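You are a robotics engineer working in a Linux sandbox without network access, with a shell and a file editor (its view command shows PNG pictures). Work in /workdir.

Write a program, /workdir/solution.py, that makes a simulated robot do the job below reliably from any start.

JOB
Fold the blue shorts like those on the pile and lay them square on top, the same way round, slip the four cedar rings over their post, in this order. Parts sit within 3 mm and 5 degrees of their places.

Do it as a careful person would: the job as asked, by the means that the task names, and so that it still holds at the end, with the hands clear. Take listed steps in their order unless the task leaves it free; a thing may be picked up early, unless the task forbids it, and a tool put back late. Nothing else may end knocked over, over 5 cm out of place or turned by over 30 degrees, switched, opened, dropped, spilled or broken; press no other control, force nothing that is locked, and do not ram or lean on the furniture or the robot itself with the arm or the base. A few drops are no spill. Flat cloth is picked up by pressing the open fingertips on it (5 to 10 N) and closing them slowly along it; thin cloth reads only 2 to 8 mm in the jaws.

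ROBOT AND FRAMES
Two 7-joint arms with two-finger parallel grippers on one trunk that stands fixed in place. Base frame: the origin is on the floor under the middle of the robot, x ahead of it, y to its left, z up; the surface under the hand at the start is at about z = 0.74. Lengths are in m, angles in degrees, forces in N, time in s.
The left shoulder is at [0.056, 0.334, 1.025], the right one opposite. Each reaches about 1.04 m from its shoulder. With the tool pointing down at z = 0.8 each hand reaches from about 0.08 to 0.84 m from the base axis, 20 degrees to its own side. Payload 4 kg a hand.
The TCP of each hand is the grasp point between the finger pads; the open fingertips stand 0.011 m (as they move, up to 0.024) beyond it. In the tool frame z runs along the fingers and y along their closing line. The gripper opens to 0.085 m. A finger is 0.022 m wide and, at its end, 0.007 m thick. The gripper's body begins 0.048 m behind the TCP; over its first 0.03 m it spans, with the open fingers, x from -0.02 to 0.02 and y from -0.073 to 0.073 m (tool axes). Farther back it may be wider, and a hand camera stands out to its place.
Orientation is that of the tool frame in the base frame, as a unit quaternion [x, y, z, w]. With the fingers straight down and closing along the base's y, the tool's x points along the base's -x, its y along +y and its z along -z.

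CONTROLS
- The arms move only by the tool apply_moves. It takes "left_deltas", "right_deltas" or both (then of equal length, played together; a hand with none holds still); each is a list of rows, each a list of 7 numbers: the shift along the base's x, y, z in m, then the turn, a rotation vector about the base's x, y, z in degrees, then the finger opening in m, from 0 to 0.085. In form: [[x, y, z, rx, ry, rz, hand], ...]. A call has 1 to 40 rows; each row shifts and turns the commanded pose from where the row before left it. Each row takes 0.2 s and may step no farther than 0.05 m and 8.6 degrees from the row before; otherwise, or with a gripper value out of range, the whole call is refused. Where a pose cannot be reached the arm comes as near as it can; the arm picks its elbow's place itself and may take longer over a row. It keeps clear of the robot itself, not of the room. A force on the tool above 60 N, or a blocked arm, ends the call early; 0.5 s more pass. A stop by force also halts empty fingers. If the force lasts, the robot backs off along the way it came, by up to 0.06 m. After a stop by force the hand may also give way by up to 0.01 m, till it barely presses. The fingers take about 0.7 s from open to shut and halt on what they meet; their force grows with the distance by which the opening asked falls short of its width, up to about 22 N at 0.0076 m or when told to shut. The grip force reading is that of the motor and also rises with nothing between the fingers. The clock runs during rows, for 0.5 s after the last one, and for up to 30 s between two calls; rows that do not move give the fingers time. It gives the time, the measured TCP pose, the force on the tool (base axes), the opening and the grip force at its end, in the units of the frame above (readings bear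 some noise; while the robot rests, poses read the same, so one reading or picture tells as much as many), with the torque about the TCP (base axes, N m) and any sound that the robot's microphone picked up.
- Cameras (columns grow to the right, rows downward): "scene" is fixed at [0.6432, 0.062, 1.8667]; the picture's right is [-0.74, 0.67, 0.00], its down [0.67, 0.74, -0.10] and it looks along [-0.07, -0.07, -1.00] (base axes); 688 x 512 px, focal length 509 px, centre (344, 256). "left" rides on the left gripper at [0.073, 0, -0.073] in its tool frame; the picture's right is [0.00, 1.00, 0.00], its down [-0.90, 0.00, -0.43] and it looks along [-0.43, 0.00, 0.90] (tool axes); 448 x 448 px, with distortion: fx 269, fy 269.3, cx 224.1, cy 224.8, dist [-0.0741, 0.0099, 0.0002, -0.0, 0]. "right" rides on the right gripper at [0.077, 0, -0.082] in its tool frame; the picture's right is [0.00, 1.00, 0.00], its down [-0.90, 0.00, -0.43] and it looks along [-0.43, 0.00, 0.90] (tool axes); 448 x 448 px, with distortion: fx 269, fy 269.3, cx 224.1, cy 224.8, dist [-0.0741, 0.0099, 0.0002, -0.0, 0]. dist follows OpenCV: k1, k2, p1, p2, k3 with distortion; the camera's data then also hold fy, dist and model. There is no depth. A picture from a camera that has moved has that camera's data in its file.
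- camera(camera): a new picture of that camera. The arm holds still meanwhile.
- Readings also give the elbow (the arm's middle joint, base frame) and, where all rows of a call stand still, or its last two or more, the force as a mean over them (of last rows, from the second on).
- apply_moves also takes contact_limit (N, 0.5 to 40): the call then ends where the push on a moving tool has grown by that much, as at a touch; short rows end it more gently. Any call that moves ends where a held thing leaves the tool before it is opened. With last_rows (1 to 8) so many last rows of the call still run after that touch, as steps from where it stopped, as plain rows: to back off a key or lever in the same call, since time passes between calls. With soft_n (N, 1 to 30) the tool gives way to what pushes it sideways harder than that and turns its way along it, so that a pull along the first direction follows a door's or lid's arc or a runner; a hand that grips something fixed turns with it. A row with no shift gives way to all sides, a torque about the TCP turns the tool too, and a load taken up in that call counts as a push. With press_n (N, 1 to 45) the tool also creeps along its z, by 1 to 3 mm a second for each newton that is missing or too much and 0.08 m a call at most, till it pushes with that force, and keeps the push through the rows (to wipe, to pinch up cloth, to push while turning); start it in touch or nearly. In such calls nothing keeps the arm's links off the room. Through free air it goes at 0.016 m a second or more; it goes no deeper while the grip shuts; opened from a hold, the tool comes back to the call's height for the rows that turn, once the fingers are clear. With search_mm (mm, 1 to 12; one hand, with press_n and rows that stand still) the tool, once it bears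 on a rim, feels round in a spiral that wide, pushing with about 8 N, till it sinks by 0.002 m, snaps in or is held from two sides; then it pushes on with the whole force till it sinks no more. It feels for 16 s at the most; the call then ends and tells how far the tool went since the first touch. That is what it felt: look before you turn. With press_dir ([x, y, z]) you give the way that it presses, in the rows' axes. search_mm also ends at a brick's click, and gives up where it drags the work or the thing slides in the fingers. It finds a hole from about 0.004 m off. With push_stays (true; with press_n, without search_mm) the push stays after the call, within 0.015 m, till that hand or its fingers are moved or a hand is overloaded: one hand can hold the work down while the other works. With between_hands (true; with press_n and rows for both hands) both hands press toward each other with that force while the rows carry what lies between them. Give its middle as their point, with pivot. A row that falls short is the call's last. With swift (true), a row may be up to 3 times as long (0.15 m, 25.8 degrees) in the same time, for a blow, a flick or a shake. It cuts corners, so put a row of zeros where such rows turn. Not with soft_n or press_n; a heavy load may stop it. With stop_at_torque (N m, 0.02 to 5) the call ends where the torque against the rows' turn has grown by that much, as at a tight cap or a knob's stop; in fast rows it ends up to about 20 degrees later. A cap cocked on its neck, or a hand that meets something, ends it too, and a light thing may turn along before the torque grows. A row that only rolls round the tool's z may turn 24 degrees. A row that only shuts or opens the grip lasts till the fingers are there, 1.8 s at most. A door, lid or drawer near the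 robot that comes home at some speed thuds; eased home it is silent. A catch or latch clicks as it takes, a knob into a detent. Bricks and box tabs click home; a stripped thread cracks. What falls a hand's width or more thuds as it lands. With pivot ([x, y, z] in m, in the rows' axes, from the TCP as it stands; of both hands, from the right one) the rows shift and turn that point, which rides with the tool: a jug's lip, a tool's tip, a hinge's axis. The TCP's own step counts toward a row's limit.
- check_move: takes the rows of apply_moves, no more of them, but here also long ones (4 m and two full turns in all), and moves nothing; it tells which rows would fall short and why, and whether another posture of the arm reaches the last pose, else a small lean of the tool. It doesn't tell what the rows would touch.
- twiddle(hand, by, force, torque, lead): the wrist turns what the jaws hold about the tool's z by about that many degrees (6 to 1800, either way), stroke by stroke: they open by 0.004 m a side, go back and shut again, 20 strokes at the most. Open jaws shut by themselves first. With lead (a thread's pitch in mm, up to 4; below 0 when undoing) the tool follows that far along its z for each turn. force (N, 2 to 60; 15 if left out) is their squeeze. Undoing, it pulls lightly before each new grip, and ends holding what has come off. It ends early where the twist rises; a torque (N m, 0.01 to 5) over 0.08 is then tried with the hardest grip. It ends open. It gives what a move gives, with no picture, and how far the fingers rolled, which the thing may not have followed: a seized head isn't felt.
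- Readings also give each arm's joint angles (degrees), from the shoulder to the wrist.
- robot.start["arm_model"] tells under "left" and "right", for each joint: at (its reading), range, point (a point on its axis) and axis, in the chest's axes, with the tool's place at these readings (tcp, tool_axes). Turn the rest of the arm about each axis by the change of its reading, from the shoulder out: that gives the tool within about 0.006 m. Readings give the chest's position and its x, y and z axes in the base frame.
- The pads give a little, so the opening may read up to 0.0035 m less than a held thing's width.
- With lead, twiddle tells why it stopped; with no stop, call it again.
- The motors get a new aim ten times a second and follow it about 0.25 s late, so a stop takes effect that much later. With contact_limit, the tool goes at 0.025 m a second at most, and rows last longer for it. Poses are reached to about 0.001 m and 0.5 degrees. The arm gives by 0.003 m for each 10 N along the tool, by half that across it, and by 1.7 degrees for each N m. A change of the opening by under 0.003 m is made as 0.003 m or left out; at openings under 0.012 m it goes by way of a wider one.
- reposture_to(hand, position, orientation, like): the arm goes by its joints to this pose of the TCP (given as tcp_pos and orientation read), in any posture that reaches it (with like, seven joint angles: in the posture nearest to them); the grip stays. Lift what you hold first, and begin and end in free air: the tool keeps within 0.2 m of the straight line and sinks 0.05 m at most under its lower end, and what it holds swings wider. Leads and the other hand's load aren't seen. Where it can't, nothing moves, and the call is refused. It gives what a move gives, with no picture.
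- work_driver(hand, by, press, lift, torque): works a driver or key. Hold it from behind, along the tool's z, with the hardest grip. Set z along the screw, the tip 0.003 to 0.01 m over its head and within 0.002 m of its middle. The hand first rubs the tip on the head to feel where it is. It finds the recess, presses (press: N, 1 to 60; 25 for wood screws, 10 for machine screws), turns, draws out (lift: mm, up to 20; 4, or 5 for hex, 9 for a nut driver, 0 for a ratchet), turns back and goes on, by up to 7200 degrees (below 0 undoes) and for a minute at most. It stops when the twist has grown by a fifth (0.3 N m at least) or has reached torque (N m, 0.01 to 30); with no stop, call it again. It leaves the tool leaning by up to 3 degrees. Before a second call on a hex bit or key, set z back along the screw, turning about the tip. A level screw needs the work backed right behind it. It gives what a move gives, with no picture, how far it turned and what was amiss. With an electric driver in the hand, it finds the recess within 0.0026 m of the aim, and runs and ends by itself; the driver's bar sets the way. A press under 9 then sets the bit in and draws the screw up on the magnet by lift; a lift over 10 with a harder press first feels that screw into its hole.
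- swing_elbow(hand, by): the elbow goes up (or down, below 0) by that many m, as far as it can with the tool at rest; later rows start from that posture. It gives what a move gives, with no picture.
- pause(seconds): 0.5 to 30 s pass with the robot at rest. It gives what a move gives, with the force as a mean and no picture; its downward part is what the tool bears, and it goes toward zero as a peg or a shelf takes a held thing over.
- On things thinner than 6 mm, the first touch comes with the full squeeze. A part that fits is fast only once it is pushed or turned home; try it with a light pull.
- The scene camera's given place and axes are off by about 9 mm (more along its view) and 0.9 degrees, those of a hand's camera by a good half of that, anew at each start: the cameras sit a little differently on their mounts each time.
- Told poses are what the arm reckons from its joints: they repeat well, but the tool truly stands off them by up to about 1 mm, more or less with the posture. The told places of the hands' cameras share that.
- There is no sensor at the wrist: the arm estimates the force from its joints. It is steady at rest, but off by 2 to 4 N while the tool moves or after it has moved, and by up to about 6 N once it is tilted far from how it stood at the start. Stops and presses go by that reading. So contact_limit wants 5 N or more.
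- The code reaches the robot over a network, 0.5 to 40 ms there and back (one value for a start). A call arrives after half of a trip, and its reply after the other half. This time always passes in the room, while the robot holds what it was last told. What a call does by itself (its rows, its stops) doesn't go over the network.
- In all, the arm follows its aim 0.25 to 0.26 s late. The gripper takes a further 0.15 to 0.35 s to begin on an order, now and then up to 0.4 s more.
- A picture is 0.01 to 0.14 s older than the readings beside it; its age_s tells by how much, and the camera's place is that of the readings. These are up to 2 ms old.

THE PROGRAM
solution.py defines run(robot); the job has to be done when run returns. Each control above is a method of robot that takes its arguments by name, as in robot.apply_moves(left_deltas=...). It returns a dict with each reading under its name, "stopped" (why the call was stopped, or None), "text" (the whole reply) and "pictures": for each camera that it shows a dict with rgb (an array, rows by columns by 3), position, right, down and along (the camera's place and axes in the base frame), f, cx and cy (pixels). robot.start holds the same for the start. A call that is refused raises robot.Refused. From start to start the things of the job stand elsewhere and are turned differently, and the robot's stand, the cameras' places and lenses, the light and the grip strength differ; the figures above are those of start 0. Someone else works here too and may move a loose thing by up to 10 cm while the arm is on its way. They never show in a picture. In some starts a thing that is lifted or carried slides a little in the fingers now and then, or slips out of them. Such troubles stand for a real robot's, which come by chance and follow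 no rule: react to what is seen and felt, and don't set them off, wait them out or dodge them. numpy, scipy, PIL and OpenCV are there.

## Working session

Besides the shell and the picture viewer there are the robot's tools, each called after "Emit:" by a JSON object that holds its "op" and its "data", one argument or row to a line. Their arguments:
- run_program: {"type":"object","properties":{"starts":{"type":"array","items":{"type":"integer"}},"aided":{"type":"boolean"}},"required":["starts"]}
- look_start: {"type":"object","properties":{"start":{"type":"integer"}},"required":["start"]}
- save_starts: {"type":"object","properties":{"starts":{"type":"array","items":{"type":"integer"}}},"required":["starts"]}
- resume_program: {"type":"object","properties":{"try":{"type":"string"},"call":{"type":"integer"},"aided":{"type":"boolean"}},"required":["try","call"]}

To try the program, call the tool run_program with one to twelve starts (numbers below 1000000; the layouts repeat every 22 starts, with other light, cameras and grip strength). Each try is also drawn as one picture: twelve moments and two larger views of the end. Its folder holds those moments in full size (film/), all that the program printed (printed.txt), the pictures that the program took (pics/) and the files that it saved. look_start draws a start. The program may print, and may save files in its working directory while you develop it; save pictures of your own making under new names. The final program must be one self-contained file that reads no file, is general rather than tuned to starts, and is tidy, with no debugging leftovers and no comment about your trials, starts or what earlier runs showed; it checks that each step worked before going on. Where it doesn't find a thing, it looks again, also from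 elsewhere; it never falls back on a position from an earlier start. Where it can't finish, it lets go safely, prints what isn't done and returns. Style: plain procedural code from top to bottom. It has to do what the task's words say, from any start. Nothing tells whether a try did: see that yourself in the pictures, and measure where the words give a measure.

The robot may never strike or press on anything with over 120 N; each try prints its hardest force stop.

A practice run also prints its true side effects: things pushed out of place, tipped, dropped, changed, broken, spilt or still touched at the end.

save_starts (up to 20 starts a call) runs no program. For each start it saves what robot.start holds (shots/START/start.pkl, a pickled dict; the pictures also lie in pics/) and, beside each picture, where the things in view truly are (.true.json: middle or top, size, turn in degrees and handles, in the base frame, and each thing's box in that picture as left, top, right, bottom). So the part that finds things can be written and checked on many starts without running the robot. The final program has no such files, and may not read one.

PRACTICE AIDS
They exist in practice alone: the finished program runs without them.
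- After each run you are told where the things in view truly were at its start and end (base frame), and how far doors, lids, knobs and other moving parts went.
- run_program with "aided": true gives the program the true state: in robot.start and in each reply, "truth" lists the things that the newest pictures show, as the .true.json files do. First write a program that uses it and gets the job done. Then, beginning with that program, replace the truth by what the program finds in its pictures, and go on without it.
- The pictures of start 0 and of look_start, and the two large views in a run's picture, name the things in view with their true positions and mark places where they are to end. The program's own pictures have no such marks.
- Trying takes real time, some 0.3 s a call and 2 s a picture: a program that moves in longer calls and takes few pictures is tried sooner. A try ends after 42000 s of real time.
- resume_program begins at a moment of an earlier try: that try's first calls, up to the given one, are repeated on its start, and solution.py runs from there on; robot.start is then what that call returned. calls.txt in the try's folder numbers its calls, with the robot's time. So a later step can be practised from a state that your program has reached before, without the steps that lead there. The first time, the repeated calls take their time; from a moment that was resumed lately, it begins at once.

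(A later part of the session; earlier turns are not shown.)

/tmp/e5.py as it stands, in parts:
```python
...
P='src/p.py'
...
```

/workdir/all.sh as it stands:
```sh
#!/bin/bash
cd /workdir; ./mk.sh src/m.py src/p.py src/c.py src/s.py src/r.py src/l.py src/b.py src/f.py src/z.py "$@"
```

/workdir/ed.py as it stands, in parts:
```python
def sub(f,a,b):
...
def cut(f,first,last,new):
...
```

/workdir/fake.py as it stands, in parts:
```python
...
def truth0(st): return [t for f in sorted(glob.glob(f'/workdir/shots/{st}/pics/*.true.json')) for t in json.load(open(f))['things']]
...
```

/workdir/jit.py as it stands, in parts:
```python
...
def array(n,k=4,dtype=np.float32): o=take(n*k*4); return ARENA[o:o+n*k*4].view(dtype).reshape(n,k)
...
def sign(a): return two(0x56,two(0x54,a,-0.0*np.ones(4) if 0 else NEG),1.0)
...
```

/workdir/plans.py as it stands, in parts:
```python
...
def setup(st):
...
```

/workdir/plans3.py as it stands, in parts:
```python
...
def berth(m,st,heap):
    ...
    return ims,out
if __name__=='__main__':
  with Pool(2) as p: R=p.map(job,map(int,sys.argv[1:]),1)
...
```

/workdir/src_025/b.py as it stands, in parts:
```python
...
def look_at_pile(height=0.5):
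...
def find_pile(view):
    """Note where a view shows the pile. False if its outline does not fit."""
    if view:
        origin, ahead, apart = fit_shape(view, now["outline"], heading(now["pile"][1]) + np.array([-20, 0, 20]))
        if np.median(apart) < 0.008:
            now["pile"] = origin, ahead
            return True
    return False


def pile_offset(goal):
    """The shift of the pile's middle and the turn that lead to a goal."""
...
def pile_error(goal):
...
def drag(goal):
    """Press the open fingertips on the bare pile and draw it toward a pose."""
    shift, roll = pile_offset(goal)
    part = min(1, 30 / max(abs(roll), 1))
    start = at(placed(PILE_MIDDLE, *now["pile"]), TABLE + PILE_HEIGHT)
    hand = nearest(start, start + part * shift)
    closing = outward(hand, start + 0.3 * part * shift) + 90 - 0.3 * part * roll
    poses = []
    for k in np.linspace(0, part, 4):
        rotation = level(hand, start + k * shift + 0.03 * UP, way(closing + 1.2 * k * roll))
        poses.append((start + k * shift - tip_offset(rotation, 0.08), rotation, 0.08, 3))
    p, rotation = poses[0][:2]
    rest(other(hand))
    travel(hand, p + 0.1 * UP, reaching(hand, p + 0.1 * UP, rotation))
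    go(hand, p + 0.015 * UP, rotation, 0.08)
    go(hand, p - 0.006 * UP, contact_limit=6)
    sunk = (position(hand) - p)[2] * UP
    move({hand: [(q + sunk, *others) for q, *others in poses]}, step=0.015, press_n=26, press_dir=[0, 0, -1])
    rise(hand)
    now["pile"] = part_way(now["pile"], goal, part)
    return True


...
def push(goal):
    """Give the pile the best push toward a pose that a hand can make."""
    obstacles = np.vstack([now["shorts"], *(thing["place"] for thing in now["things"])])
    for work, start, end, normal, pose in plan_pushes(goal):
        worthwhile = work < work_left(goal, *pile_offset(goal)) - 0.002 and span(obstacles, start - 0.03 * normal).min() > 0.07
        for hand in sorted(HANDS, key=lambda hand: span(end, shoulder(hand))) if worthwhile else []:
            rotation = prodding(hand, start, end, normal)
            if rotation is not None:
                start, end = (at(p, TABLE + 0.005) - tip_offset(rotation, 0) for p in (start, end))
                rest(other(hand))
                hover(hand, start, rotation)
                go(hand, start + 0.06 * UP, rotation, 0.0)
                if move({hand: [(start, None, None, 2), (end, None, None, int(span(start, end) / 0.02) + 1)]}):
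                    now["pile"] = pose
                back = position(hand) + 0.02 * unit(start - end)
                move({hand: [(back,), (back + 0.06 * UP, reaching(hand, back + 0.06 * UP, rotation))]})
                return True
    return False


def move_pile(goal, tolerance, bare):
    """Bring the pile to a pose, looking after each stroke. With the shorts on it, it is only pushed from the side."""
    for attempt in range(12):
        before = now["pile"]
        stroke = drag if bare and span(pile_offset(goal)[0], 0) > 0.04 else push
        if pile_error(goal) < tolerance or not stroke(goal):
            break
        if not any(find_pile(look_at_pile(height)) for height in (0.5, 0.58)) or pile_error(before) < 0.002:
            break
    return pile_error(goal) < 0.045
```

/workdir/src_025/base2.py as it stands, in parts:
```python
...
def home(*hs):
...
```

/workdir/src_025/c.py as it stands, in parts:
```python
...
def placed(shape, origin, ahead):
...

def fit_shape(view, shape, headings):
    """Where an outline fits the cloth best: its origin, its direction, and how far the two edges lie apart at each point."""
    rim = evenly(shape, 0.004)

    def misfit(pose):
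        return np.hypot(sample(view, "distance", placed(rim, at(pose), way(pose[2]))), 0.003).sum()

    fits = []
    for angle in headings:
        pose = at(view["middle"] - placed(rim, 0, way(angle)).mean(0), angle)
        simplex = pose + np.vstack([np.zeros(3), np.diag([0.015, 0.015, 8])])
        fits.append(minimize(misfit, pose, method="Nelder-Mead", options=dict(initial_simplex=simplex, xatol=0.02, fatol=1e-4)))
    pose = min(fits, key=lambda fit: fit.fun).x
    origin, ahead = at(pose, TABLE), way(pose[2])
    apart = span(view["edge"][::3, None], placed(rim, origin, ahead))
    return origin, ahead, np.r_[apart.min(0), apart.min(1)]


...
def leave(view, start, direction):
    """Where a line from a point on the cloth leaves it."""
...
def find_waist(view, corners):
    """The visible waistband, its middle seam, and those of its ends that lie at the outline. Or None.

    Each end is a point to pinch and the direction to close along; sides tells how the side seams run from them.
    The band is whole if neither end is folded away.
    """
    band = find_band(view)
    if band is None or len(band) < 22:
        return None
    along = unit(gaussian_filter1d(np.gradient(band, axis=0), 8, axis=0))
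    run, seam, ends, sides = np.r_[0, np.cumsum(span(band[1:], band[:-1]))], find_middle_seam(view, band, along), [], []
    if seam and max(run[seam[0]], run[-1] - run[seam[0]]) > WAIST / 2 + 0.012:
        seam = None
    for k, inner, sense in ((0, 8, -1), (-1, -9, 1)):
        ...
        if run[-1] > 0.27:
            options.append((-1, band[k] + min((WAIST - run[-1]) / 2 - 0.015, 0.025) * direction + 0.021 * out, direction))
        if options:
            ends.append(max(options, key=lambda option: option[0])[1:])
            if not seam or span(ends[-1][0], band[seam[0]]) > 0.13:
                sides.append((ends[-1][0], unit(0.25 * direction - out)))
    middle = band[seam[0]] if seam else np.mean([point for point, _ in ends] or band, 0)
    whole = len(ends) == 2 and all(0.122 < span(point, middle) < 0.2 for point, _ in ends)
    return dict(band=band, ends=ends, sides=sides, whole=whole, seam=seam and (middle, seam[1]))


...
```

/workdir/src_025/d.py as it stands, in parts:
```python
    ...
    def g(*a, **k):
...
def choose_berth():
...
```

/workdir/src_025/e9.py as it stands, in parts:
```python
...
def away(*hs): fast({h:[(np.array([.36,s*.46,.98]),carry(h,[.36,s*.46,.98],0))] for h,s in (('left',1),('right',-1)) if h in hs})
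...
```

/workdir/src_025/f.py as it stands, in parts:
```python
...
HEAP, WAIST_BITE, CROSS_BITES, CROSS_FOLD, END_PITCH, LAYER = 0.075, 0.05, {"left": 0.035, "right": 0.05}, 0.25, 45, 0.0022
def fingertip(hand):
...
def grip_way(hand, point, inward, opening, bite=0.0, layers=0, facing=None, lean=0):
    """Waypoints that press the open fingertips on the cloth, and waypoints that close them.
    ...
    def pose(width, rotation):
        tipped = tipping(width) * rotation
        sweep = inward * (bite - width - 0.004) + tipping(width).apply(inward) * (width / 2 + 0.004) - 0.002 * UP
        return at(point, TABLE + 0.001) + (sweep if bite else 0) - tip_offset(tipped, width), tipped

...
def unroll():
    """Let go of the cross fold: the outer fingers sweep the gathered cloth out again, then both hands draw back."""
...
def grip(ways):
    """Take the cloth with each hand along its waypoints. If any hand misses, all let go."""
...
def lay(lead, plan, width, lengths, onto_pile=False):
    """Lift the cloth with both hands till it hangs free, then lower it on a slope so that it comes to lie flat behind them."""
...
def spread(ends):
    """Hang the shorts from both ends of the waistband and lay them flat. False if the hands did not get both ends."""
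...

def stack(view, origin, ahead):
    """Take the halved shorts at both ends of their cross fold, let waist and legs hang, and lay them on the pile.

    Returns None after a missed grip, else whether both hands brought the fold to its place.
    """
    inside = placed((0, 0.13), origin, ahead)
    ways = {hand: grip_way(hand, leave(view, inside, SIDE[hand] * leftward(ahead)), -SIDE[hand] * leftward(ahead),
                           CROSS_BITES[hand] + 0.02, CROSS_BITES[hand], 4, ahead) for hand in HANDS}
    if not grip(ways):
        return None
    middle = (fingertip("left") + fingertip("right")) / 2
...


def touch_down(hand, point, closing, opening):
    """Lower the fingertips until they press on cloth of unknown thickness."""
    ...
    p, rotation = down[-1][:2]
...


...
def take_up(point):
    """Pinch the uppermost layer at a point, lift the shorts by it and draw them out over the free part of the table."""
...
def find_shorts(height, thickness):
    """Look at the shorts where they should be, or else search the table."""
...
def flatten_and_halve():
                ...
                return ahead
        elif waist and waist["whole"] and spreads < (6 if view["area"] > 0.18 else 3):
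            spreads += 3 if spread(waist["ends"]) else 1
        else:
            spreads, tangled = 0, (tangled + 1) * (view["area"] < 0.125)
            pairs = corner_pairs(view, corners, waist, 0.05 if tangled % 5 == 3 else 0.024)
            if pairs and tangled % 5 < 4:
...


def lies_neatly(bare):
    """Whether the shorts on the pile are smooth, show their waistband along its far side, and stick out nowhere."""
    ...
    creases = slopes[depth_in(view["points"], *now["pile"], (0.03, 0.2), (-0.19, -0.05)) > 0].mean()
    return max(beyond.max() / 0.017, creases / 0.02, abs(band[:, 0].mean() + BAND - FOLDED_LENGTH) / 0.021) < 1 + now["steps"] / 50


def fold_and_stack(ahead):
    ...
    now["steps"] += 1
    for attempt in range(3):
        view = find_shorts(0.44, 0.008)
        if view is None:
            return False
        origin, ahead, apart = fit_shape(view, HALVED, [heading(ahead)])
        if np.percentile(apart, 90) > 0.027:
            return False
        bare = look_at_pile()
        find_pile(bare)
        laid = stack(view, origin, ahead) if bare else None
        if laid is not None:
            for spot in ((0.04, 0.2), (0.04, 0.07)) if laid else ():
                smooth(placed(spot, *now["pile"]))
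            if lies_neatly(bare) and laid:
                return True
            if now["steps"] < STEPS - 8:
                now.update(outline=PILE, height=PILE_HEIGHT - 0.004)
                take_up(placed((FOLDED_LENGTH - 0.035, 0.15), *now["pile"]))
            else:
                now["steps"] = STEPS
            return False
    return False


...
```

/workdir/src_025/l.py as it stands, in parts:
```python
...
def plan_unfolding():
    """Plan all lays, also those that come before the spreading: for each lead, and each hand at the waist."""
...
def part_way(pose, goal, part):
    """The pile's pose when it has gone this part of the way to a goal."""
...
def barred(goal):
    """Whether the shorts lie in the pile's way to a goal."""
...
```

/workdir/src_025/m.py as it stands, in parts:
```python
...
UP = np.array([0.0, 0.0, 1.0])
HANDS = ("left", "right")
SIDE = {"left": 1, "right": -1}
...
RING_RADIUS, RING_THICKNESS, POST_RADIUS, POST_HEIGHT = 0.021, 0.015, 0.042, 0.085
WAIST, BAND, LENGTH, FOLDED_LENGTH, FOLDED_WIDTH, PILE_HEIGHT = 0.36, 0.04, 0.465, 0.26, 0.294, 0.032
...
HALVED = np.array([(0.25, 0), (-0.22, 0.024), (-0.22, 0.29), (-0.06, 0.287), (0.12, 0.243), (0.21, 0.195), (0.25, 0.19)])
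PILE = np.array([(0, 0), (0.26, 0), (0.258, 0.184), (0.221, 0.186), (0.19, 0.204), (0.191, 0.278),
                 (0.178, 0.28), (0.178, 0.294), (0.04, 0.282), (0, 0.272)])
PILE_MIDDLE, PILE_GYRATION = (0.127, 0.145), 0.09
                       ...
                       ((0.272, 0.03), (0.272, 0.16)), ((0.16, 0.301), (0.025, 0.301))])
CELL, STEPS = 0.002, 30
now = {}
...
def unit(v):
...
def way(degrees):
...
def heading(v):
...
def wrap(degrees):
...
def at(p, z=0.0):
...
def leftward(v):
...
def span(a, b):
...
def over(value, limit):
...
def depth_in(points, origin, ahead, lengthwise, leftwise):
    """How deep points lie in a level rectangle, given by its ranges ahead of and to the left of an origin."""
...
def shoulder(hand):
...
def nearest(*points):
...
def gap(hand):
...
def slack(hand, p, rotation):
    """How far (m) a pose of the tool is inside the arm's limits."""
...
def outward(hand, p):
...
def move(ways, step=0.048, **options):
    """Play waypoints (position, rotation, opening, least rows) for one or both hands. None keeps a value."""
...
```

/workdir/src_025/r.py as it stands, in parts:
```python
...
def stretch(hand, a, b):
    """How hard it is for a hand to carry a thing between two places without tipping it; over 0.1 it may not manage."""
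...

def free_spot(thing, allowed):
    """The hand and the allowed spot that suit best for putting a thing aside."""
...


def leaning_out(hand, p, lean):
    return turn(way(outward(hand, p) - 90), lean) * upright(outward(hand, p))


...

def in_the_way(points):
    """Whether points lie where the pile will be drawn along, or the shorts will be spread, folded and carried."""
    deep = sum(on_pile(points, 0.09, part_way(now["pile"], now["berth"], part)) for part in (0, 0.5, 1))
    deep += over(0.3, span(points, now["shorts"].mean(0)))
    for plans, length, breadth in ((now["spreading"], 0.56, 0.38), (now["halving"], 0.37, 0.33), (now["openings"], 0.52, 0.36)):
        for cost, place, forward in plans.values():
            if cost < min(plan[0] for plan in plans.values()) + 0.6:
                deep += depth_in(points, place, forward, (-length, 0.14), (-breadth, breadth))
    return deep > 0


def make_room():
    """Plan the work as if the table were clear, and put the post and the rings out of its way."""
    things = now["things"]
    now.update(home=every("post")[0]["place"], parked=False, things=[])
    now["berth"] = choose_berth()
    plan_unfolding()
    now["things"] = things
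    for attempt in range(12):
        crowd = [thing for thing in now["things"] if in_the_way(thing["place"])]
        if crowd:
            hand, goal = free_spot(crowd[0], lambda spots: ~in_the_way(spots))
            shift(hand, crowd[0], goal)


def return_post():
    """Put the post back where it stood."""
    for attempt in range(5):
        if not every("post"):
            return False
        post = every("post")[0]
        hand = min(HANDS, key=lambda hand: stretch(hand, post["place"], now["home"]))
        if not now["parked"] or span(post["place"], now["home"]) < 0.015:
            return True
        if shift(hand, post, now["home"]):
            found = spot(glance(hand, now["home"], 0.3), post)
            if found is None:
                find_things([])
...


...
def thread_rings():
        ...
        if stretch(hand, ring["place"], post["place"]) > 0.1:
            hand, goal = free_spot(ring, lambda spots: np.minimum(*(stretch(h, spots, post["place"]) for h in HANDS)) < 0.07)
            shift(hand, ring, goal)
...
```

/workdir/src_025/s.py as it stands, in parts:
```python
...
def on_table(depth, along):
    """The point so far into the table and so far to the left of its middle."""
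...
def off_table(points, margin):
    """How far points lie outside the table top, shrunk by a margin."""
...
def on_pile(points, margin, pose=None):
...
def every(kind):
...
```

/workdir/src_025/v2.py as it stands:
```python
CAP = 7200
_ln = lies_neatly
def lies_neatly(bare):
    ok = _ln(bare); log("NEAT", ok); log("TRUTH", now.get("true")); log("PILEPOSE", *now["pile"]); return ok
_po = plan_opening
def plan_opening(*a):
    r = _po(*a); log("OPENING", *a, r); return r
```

View /workdir/v/a.png

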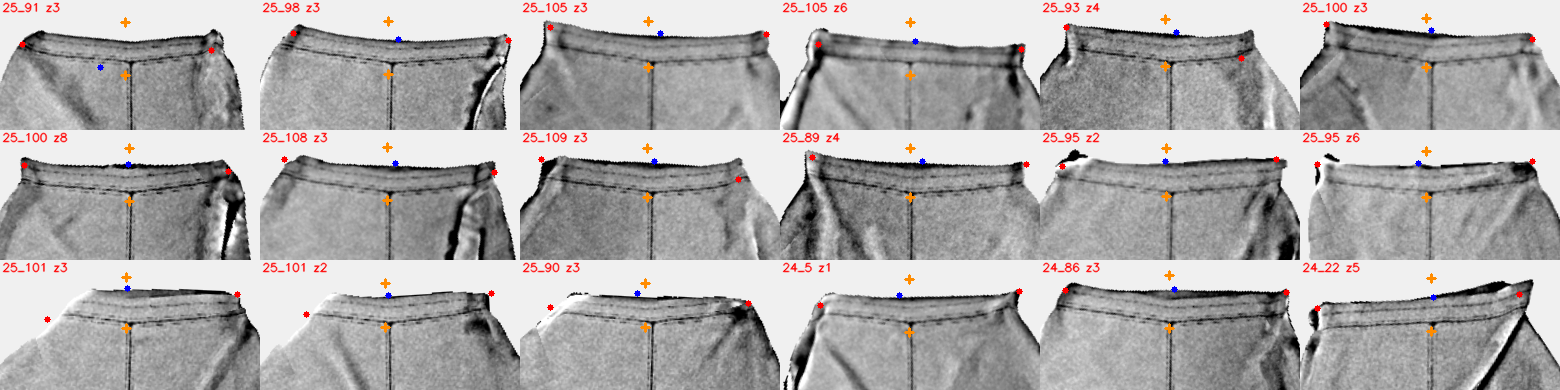

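```bash
cd /workdir; export OMP_NUM_THREADS=1; python - <<'E'
from ed import *
F='src/f.py'
sub(F,'(width / 2 + 0.004) - 0.002 * UP','(width / 2 + 0.004) - 0.0035 * UP')
cut(F,'def stack(view, origin, ahead):','def touch_down','''def fold_grip(hand, view, origin, ahead):
    """A hand's ways to its end of the cross fold, closing as nearly along the fold as the arm's reach allows."""
    inward, bite = -SIDE[hand] * leftward(ahead), CROSS_BITES[hand]
    point = leave(view, placed((0, 0.13), origin, ahead), -inward)
    easier = np.sign(wrap(2 * (outward(hand, point) + 90 - heading(inward))))
    for skew in range(0, 31, 6):
        down, closing = grip_way(hand, point, way(heading(inward) + easier * skew), bite + 0.02, bite, 3.5, ahead)
        if all(slack(hand, *pose[:2]) > -0.004 for pose in down + closing):
            break
    return down, closing


def stack(view, origin, ahead, thinnest):
    """Take the halved shorts at both ends of their cross fold, let waist and legs hang, and lay them on the pile.

    Returns None if the grip missed or is too thin to hold both side seams, else whether the fold was brought to its place.
    """
    if not grip({hand: fold_grip(hand, view, origin, ahead) for hand in HANDS}):
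        return None
    if gap("right") < thinnest:
        return unroll()
    middle = (fingertip("left") + fingertip("right")) / 2
    sides = np.percentile((view["edge"] - middle) @ -leftward(ahead), (1, 99))
    place = placed((FOLDED_LENGTH + 0.011 - CROSS_FOLD, FOLDED_WIDTH / 2 - 0.012 - sides.mean()), *now["pile"])
    width = span(fingertip("left"), fingertip("right"))
    return lay("right", (0, place, -now["pile"][1]), width, dict.fromkeys(HANDS, CROSS_FOLD), onto_pile=True)


''')
sub(F,'''    for attempt in range(3):
        view = find_shorts(0.44, 0.008)
        if view is None:
            return False
        origin, ahead, apart = fit_shape(view, HALVED, [heading(ahead)])
        if np.percentile(apart, 90) > 0.027:
            return False
        bare = look_at_pile()
        find_pile(bare)
        laid = stack(view, origin, ahead) if bare else None
''','''    for thinnest in (0.0035, 0.003, 0):
        view = find_shorts(0.44, 0.008)
        if view is None:
            return False
        origin, ahead, *apart = fit_shape(view, HALVED, [heading(ahead)])
        waist = span(*(leave(view, placed((0.21, 0.1), origin, ahead), side * leftward(ahead)) for side in (1, -1)))
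        if max(np.percentile(np.hstack(apart), 90) - 0.027, waist - 0.228) > 0.005 * over(now["steps"], STEPS - 5):
            return False
        bare = look_at_pile()
        find_pile(bare)
        laid = stack(view, origin, ahead, thinnest) if bare else None
''')
sub(F,'+ BAND - FOLDED_LENGTH) / 0.021)','+ BAND - FOLDED_LENGTH) / 0.027)')
sub(F,'''        elif waist and waist["whole"] and spreads < (6 if view["area"] > 0.18 else 3):
            spreads += 3 if spread(waist["ends"]) else 1
''','''        elif waist and waist["whole"] and spreads < (6 if view["area"] > 0.18 else 3):
            spreads += 3 if spread(waist["ends"]) else 1
        elif waist and waist["tucked"] and view["area"] > 0.16 and now["tries"] % 2 and not spreads:
            spreads += 2 if spread(waist["tucked"]) else 1
''')
C='src/c.py'
sub(C,'''    The band is whole if neither end is folded away.
''','''    The band is whole if neither end is folded away. If one is tucked under, tucked has its pinch inside of the flap.
''')
sub(C,'''    return dict(band=band, ends=ends, sides=sides, whole=whole, seam=seam and (middle, seam[1]))''','''    tucked = seam and len(ends) == 2 and not whole and span(ends[0][0], ends[1][0]) > 0.21 and [
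        (point + 0.022 * unit(middle - point) * (span(point, middle) < 0.122), closing) for point, closing in ends]
    return dict(band=band, ends=ends, sides=sides, whole=whole, tucked=tucked, seam=seam and (middle, seam[1]))''')
sub(C,'''def fit_shape(view, shape, headings):
    """Where an outline fits the cloth best: its origin, its direction, and how far the two edges lie apart at each point."""''','''def fit_shape(view, shape, headings, middle=None):
    """Where an outline fits the cloth best: origin, direction, its distances from the cloth's edge, and the edge's from it."""''')
sub(C,'''at(view["middle"] - placed(rim, 0, way(angle)).mean(0), angle)''','''at((view["middle"] if middle is None else middle) - placed(rim, 0, way(angle)).mean(0), angle)''')
sub(C,'np.r_[apart.min(0), apart.min(1)]','apart.min(0), apart.min(1)')
B='src/b.py'
sub(B,'''    """Note where a view shows the pile. False if its outline does not fit."""
    if view:
        origin, ahead, apart = fit_shape(view, now["outline"], heading(now["pile"][1]) + np.array([-20, 0, 20]))
''','''    """Note where a view shows the pile, even if the shorts touch it. False if its outline does not fit."""
    if view:
        headings = heading(now["pile"][1]) + np.array([-20, 0, 20])
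        origin, ahead, apart, _ = fit_shape(view, now["outline"], headings, placed(PILE_MIDDLE, *now["pile"]))
''')
sub(B,'''    move({hand: [(q + sunk, *others) for q, *others in poses]}, step''','''    move({hand: [(q + sunk, *others) for q, *others in poses[:1] + poses]}, step''')
cut(B,'def move_pile(',None,'''def move_pile(goal, tolerance, bare):
    """Bring the pile to a pose, looking after each stroke.

    Pushing it from the side keeps its layers together. It is only drawn while it is bare, where no push would do.
    """
    for attempt in range(12):
        before, middle, shift = now["pile"], placed(PILE_MIDDLE, *now["pile"]), pile_offset(goal)[0]
        inward = span(middle, shoulder(nearest(middle))) - span(middle + shift, shoulder(nearest(middle)))
        strokes = [drag] if bare and inward > 0.06 else [push] + [drag] * int(bare and span(shift, 0) > 0.04)
        if pile_error(goal) < tolerance or not any(stroke(goal) for stroke in strokes):
            break
        if not any(find_pile(look_at_pile(height)) for height in (0.5, 0.58)) or pile_error(before) < 0.002:
            break
    return pile_error(goal) < 0.045
''')
R='src/r.py'
cut(R,'def free_spot(','def leaning_out','''def free_spot(thing, unwanted):
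    """The hand and the spot that suit best for putting a thing aside; unwanted prices the spots."""
    spots = on_table(np.arange(0.07, 0.56, 0.02)[:, None], np.arange(-0.72, 0.73, 0.02)).reshape(-1, 3)
    free = on_pile(spots, 0.07) == 0
    for neighbour in now["things"]:
        if neighbour is not thing:
            free &= span(spots, neighbour["place"]) > (0.085 if neighbour["kind"] == thing["kind"] else 0.12)
    cost = 10 * ~free + unwanted(spots) + 0.1 * span(spots, thing["place"]) + off_table(spots, 0.12)
    cost += 0.7 * np.minimum(*(stretch(hand, spots, now["home"]) for hand in HANDS))
    costs = np.array([cost + stretch(hand, spots, thing["place"]) + 5 * (span(spots, shoulder(hand)) > 0.92) for hand in HANDS])
    hand, k = np.unravel_index(costs.argmin(), costs.shape)
    return HANDS[hand], at(spots[k], thing["place"][2])


''')
cut(R,'def in_the_way(','def return_post','''def in_the_way(points):
    """How much points lie where the pile will be moved along, or the shorts will be opened, spread, folded and carried."""
    deep = 20 * sum(on_pile(points, 0.09, part_way(now["pile"], now["berth"], part)) for part in (0, 0.5, 1))
    deep += 10 * over(0.3, span(points, now["shorts"].mean(0)))
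    for plans, length, breadth, weight in (("spreading", 0.56, 0.38, 10), ("halving", 0.37, 0.33, 10), ("openings", 0.52, 0.36, 1.5)):
        for cost, place, forward in now[plans].values():
            if cost < min(plan[0] for plan in now[plans].values()) + 0.6:
                deep += weight * depth_in(points, place, forward, (-length, 0.14), (-breadth, breadth))
    return deep


def make_room():
    """Plan the work as if the table were clear, and put the post and the rings out of its way."""
    things = now["things"]
    now.update(home=every("post")[0]["place"], parked=False, things=[])
    now["berth"] = choose_berth()
    plan_unfolding()
    now["things"] = things
    for attempt in range(10):
        for thing in now["things"]:
            hand, goal = free_spot(thing, in_the_way)
            if in_the_way(thing["place"]) > in_the_way(goal) + 0.04:
                shift(hand, thing, goal)
                break


''')
sub(R,'''        if not every("post"):
            return False
        post = every("post")[0]
        hand = min(HANDS, key=lambda hand: stretch(hand, post["place"], now["home"]))
        if not now["parked"] or span(post["place"], now["home"]) < 0.015:
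            return True
''','''        if not every("post"):
            return False
        post = every("post")[0]
        hand = min(HANDS, key=lambda hand: stretch(hand, post["place"], now["home"]))
        if not now["parked"] or span(post["place"], now["home"]) < 0.015:
            return True
        if covered(now["home"]):
            return False
''')
sub(R,'def return_post():','''def covered(place):
    """Whether the shorts were last seen on or right beside a place."""
    rim = now["shorts"][:, :2].astype(np.float32)
    return cv2.pointPolygonTest(rim, tuple(float(v) for v in place[:2]), True) > -POST_RADIUS


def return_post():''')
sub(R,'''lambda spots: np.minimum(*(stretch(h, spots, post["place"]) for h in HANDS)) < 0.07)''','''lambda spots: 10 * (np.minimum(*(stretch(h, spots, post["place"]) for h in HANDS)) > 0.07))''')
sub('src/m.py','CELL, STEPS = 0.002, 30','CELL, STEPS = 0.002, 26')
E
sed -n 95,125p src/s.py; grep -n 'now\["shorts"\]' src/*.py | grep -v "^src/[deav]" | cut -c1-170
```

```text
    return [points[part].mean(0) for part in parts]


def survey():
    """Find the table, the rings, the post, the pile and the shorts, and calibrate both hands' cameras."""
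    pictures = [dict(picture, camera=name, gap=OPEN) for name, picture in now["robot"].start["pictures"].items()]
    now.update(table=find_table(pictures, []), threaded=0)
    views = scan()
    now["table"] = find_table(pictures, views)
    find_things(views)
    for hand in HANDS[::-1]:
        rings = sorted(every("ring"), key=lambda ring: abs(span(ring["place"], shoulder(hand)) - 0.55))
        if not any(calibrate(hand, ring["place"]) for ring in rings):
            return False
    now["table"] = find_table(pictures, views)
    find_things(views)
    places = find_blue(views)[:2]
    if len(places) < 2:
        places = find_blue(scan(0.4, 0.1))[:2]
    views = [view for view in (look(place, 0.45, PILE_HEIGHT - 0.004, pile=True) for place in places) if view]
    if len(views) < 2 or not every("post"):
        return False
    fits = [fit_shape(view, PILE, range(0, 360, 45)) for view in views]
    k = np.argmin([fit[2].max() for fit in fits])
    now.update(pile=fits[k][:2], outline=PILE, height=PILE_HEIGHT - 0.004, shorts=views[1 - k]["edge"])
    return np.percentile(fits[k][2], 90) < 0.015
src/b.py:102:    obstacles = np.vstack([now["shorts"], *(thing["place"] for thing in now["things"])])
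src/f.py:193:    now["shorts"] = np.array([place - 0.5 * max(lengths.values()) * forward])
src/f.py:206:        cost += 3 * over(dot(unit(at(spots - point)), unit(at(now["shorts"].mean(0) - point))), -0.1)
src/f.py:392:    now["shorts"] = np.array([place - 0.25 * forward])
src/f.py:397:    view = look(now["shorts"].mean(0), height, thickness)
src/f.py:402:        now["shorts"] = view["edge"]
src/f.py:410:        small = len(now["shorts"]) > 1 and np.ptp(now["shorts"], axis=0).max() < 0.36
src/l.py:167:    return np.any([on_pile(now["shorts"][::15, None], 0.03, part_way(now["pile"], goal, part)) for part in (0.5, 1)], (0, 1))
src/r.py:93:    tall = np.vstack([now["shorts"], placed(evenly(PILE, 0.02), *now["pile"])] + [t["place"] for t in every("post") if t is not thing])
src/r.py:118:    deep += 10 * over(0.3, span(points, now["shorts"].mean(0)))
src/r.py:143:    rim = now["shorts"][:, :2].astype(np.float32)
```

```bash
cd /workdir; export OMP_NUM_THREADS=1; python - <<'E'
from ed import *
sub('src/s.py','''    k = np.argmin([fit[2].max() for fit in fits])
''','''    k = np.argmin([np.hstack(fit[2:]).max() for fit in fits])
''')
sub('src/s.py','np.percentile(fits[k][2], 90)','np.percentile(np.hstack(fits[k][2:]), 90)')
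sub('src/f.py','''            if lies_neatly(bare) and laid:
                return True
            if now["steps"] < STEPS - 8:
                now.update(outline=PILE, height=PILE_HEIGHT - 0.004)
                take_up(placed((FOLDED_LENGTH - 0.035, 0.15), *now["pile"]))
            else:
                now["steps"] = STEPS
            return False
''','''            neat = lies_neatly(bare) and laid
            if neat or now["steps"] >= STEPS - 7:
                now.update(shorts=np.zeros((0, 3)), steps=STEPS)
            else:
                now.update(outline=PILE, height=PILE_HEIGHT - 0.004)
                take_up(placed((FOLDED_LENGTH - 0.035, 0.15), *now["pile"]))
            return neat
''')
sub('src/r.py','''    """Whether the shorts were last seen on or right beside a place."""''','''    """Whether the shorts were left on the table, on or right beside a place."""''')
sub('src/r.py','    return cv2.pointPolygonTest(','    return len(rim) > 0 and cv2.pointPolygonTest(')
sub('src/b.py','''obstacles = np.vstack([now["shorts"], *(thing["place"] for thing in now["things"])])''','''obstacles = np.vstack([now["shorts"], *(thing["place"] for thing in now["things"])])''')
sub('src/b.py','''span(obstacles, start - 0.03 * normal).min() > 0.07''','''(span(obstacles, start - 0.03 * normal) > 0.07).all()''')
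E
./all.sh src/d.py src/v2.py
cat > pb2.py <<'E'
from plans import *
from plans3 import berth
def job(st):
    m,heap=setup(st); m.log=lambda *a:0; home=m.now['pile']; berth(m,st,heap); B=m.now['berth']; res=[]
    mid=lambda P: m.placed(m.PILE_MIDDLE,*P)
    m.rest=m.hover=m.go=m.travel=m.rise=lambda *a,**k:True; m.move=lambda *a,**k:True; m.position=lambda h:np.zeros(3); m.reaching=lambda h,p,r:r
    # parking
    m.now['pile']=home; m.choose_berth=lambda:B; T=truth0(st); m.now['things']=[dict(kind='post' if 'post' in t['name'] else 'ring',place=np.r_[t['centre'][:2],.7475]) for t in T if 'ring' in t['name']]; P=[]
    def shift(h,t,g): P.append(f"{t['kind'][0]}{m.span(g,m.shoulder(h)):.2f}/{m.stretch(h,g,t['place']):.2f}/{min(m.stretch(k,g,m.now['home']) for k in m.HANDS):.2f}"); t['place']=g
    m.shift=shift; m.make_room(); left=[round(float(m.in_the_way(t['place'])),2) for t in m.now['things']]
    D,Pu=m.drag,m.push; S=[]
    def drag(g): S.append('D'); return D(g)
    def push(g):
        r=Pu(g); S.append('P' if r else '-'); return r
    m.drag,m.push=drag,push
    for seed in range(2):
        rng=np.random.default_rng(seed); m.now['pile']=home; S.clear(); T={'p':home}
        def fp(*a):
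            o=T['p']; g=m.now['pile']; d=mid(g)-mid(o); r=m.wrap(m.heading(g[1])-m.heading(o[1])); L=m.span(d,0); dr=S[-1]=='D'
            k=max(0,1-.1*dr+rng.normal(0.03,.08)+rng.normal(0,.003)/max(L,.004)); A=m.way(m.heading(o[1])+r*k*rng.normal(.95-.2*dr,.2)+rng.normal(0,15*L))
            c=mid(o)+k*d+m.at(rng.normal(0,.06*L+.0007,3)); T['p']=m.now['pile']=(c-m.placed(m.PILE_MIDDLE,0,A),A); return True
        m.find_pile=fp; m.look_at_pile=lambda *a:1; m.move_pile(B,0.025,True); s,r=m.pile_offset(B); res.append(f'{"".join(S)} {m.span(s,0)*1000:.0f}mm {r:.0f}°')
    return f"{st:2d} {m.span(mid(B),mid(home)):.2f} {m.wrap(m.heading(B[1])-m.heading(home[1])):3.0f} bar{int(m.barred(B))} | "+' | '.join(res)+' | '+' '.join(P)+f' left {max(left)}'
if __name__=='__main__':
  with Pool(2) as p: print(*p.map(job,map(int,sys.argv[1:]),1),sep='\n')
E
time python pb2.py $(seq 0 21)
```

```text
 0 0.16  22 bar0 | D 8mm 4° | DP 4mm -0° | p0.60/0.00/0.00 r0.69/0.02/0.02 r0.78/0.04/0.04 r0.75/0.03/0.05 r0.67/0.01/0.05 p0.85/0.05/0.05 r0.60/0.03/0.05 r0.87/0.05/0.05 r0.92/0.06/0.17 r0.62/0.06/0.00 left 7.96
 1 0.18  45 bar0 | DDPP 12mm 2° | DD 5mm 5° | p0.71/0.03/0.03 r0.82/0.04/0.04 r0.70/0.02/0.02 r0.69/0.02/0.03 r0.80/0.05/0.08 p0.57/0.00/0.00 r0.91/0.06/0.06 r0.91/0.06/0.06 r0.64/0.05/0.01 r0.49/0.01/0.00 left 11.54
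 2 0.26 -52 bar0 | PPP 3mm -7° | PP 7mm 4° | p0.53/0.00/0.00 r0.62/0.00/0.00 r0.58/0.00/0.00 r0.65/0.01/0.01 r0.70/0.04/0.02 p0.67/0.01/0.01 r0.69/0.02/0.02 r0.73/0.10/0.03 r0.77/0.03/0.03 r0.77/0.04/0.03 left 5.9
 3 0.25  60 bar1 | DPPP 15mm 5° | DP 13mm 3° | p0.79/0.05/0.05 r0.79/0.04/0.05 r0.91/0.06/0.06 r0.60/0.00/0.05 r0.53/0.00/0.13 p0.82/0.05/0.05 r0.86/0.05/0.05 r0.67/0.02/0.05 r0.46/0.00/0.35 p0.76/0.05/0.05 left 10.71
 4 0.12   0 bar0 | PPP 11mm 1° | PPP 20mm 2° | p0.77/0.03/0.03 r0.79/0.04/0.04 r0.46/0.00/0.04 r0.43/0.00/0.05 p0.85/0.05/0.05 r0.86/0.05/0.05 r0.72/0.02/0.02 r0.89/0.06/0.06 r0.72/0.02/0.02 r0.90/0.06/0.07 left 0.36
 5 0.00  22 bar0 | PP- 16mm 17° | PP- 14mm 19° | p0.59/0.00/0.00 r0.71/0.03/0.02 r0.72/0.02/0.02 r0.45/0.00/0.03 p0.60/0.00/0.00 r0.80/0.04/0.13 r0.81/0.04/0.14 r0.69/0.02/0.19 p0.50/0.00/0.00 r0.89/0.06/0.40 left 5.77
 6 0.00  22 bar0 | PP 7mm 7° | PP 18mm 3° | p0.69/0.02/0.02 r0.57/0.00/0.02 r0.63/0.01/0.02 r0.49/0.00/0.05 r0.46/0.00/0.06 p0.74/0.03/0.03 r0.66/0.01/0.02 r0.80/0.04/0.04 r0.56/0.00/0.17 r0.85/0.05/0.05 left 9.08
 7 0.18 -45 bar0 | PPP 6mm -3° | PP 13mm -2° | r0.53/0.00/0.00 r0.54/0.00/0.00 r0.61/0.00/0.00 r0.57/0.00/0.00 r0.62/0.00/0.00 r0.64/0.01/0.01 r0.65/0.01/0.01 r0.70/0.02/0.05 r0.67/0.08/0.01 r0.71/0.02/0.09 left 10.29
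 8 0.00  22 bar0 | PP- 23mm 19° | PPPPP- 25mm -2° | p0.58/0.00/0.00 r0.71/0.02/0.02 r0.89/0.06/0.06 r0.61/0.00/0.06 p0.85/0.06/0.06 r0.91/0.06/0.06 r0.72/0.04/0.06 r0.64/0.01/0.06 p0.83/0.06/0.06 r0.72/0.06/0.06 left 12.54
 9 0.18  30 bar0 | D 5mm 5° | DP 6mm 1° | p0.66/0.02/0.02 r0.57/0.00/0.02 r0.79/0.04/0.04 r0.72/0.02/0.29 r0.68/0.02/0.40 p0.51/0.02/0.02 r0.82/0.04/0.29 r0.92/0.06/0.29 r0.88/0.06/0.06 r0.48/0.00/0.03 left 8.88
10 0.40  52 bar1 | DDPP 16mm 6° | DDP 5mm 4° | p0.75/0.03/0.03 r0.44/0.00/0.02 r0.74/0.03/0.03 r0.56/0.05/0.02 p0.70/0.02/0.02 r0.45/0.00/0.02 r0.61/0.02/0.02 r0.36/0.05/0.24 p0.91/0.06/0.06 r0.79/0.04/0.04 left 9.78
11 0.22  15 bar0 | D 10mm 2° | DP 1mm -0° | p0.69/0.02/0.02 r0.59/0.00/0.02 r0.80/0.04/0.04 r0.90/0.06/0.06 r0.72/0.02/0.34 p0.69/0.02/0.02 r0.52/0.00/0.02 r0.81/0.04/0.04 r0.91/0.06/0.06 r0.68/0.02/0.48 left 3.73
12 0.14  15 bar0 | D 9mm 2° | D 13mm 6° | p0.66/0.01/0.01 r0.57/0.00/0.01 r0.80/0.04/0.09 r0.78/0.04/0.04 r0.70/0.02/0.09 p0.90/0.06/0.06 r0.89/0.06/0.09 r0.49/0.00/0.01 r0.63/0.01/0.18 r0.92/0.06/0.06 left 9.36
13 0.26 -68 bar0 | PPPPP 3mm -3° | PP 10mm -0° | r0.49/0.00/0.00 r0.53/0.00/0.00 r0.59/0.00/0.00 r0.63/0.04/0.01 r0.72/0.02/0.02 r0.40/0.00/0.00 r0.71/0.02/0.02 r0.76/0.04/0.03 r0.71/0.02/0.02 r0.63/0.01/0.01 left 3.31
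14 0.07 -45 bar0 | DPP 11mm -7° | DPP 13mm -1° | p0.50/0.00/0.00 r0.46/0.03/0.00 r0.60/0.00/0.00 r0.64/0.02/0.01 r0.54/0.00/0.00 p0.72/0.02/0.02 r0.52/0.03/0.00 r0.64/0.01/0.01 r0.76/0.03/0.03 r0.74/0.03/0.03 left 6.96
15 0.16  15 bar0 | D 6mm 2° | D 14mm 6° | p0.66/0.01/0.01 r0.56/0.00/0.01 r0.79/0.04/0.04 r0.65/0.01/0.04 r0.72/0.02/0.04 p0.83/0.05/0.05 r0.61/0.03/0.04 r0.88/0.09/0.06 r0.55/0.00/0.04 r0.89/0.06/0.06 left 12.2
16 0.00   8 bar0 |  0mm 8° |  0mm 8° | p0.65/0.02/0.02 r0.58/0.01/0.00 r0.53/0.04/0.02 p0.67/0.02/0.02 r0.78/0.04/0.04 r0.67/0.01/0.01 p0.74/0.03/0.03 r0.83/0.05/0.05 r0.91/0.06/0.06 left 0.06
17 0.13   8 bar0 | D 3mm 1° | D 11mm 4° | p0.59/0.00/0.00 r0.71/0.02/0.02 r0.80/0.04/0.04 r0.65/0.01/0.06 r0.79/0.04/0.06 p0.91/0.06/0.06 r0.87/0.05/0.06 r0.75/0.05/0.06 r0.55/0.00/0.31 r0.90/0.39/0.30 left 11.94
18 0.12  22 bar0 | D 4mm 4° | D 10mm 7° | p0.59/0.00/0.00 r0.71/0.02/0.02 r0.73/0.03/0.03 r0.63/0.01/0.02 r0.81/0.04/0.04 p0.54/0.00/0.00 r0.80/0.04/0.04 r0.47/0.00/0.00 r0.87/0.05/0.08 r0.90/0.27/0.06 left 11.38
19 0.11  22 bar0 | D 3mm 4° | D 9mm 7° | p0.59/0.00/0.00 r0.71/0.02/0.02 r0.77/0.03/0.10 r0.60/0.00/0.04 r0.66/0.01/0.04 p0.50/0.00/0.00 r0.77/0.03/0.04 r0.84/0.18/0.05 r0.51/0.00/0.07 r0.92/0.25/0.06 left 9.81
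20 0.20  52 bar1 | DPP 11mm 7° | DPP 1mm 0° | p0.69/0.05/0.05 r0.60/0.01/0.05 r0.68/0.02/0.05 r0.59/0.09/0.07 p0.78/0.05/0.05 r0.77/0.03/0.05 r0.86/0.05/0.05 r0.59/0.09/0.08 p0.90/0.06/0.06 r0.51/0.01/0.32 left 11.02
21 0.00  15 bar0 | PPP- 14mm 11° | PP- 18mm 9° | p0.58/0.00/0.00 r0.65/0.01/0.01 r0.69/0.02/0.02 p0.76/0.03/0.03 r0.78/0.04/0.04 r0.85/0.05/0.23 p0.90/0.06/0.06 r0.89/0.08/0.06 r0.88/0.06/0.34 left 0.0/workdir/pb2.py:23: DeprecationWarning: Conversion of an array with ndim > 0 to a scalar is deprecated, and will error in future. Ensure you extract a single element from your array before performing this operation. (Deprecated NumPy 1.25.)
  return f"{st:2d} {m.span(mid(B),mid(home)):.2f} {m.wrap(m.heading(B[1])-m.heading(home[1])):3.0f} bar{int(m.barred(B))} | "+' | '.join(res)+' | '+' '.join(P)+f' left {max(left)}'
/workdir/pb2.py:23: DeprecationWarning: Conversion of an array with ndim > 0 to a scalar is deprecated, and will error in future. Ensure you extract a single element from your array before performing this operation. (Deprecated NumPy 1.25.)
  return f"{st:2d} {m.span(mid(B),mid(home)):.2f} {m.wrap(m.heading(B[1])-m.heading(home[1])):3.0f} bar{int(m.barred(B))} | "+' | '.join(res)+' | '+' '.join(P)+f' left {max(left)}'

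real	1m26.342s
user	2m42.508s
sys	0m4.613s
```

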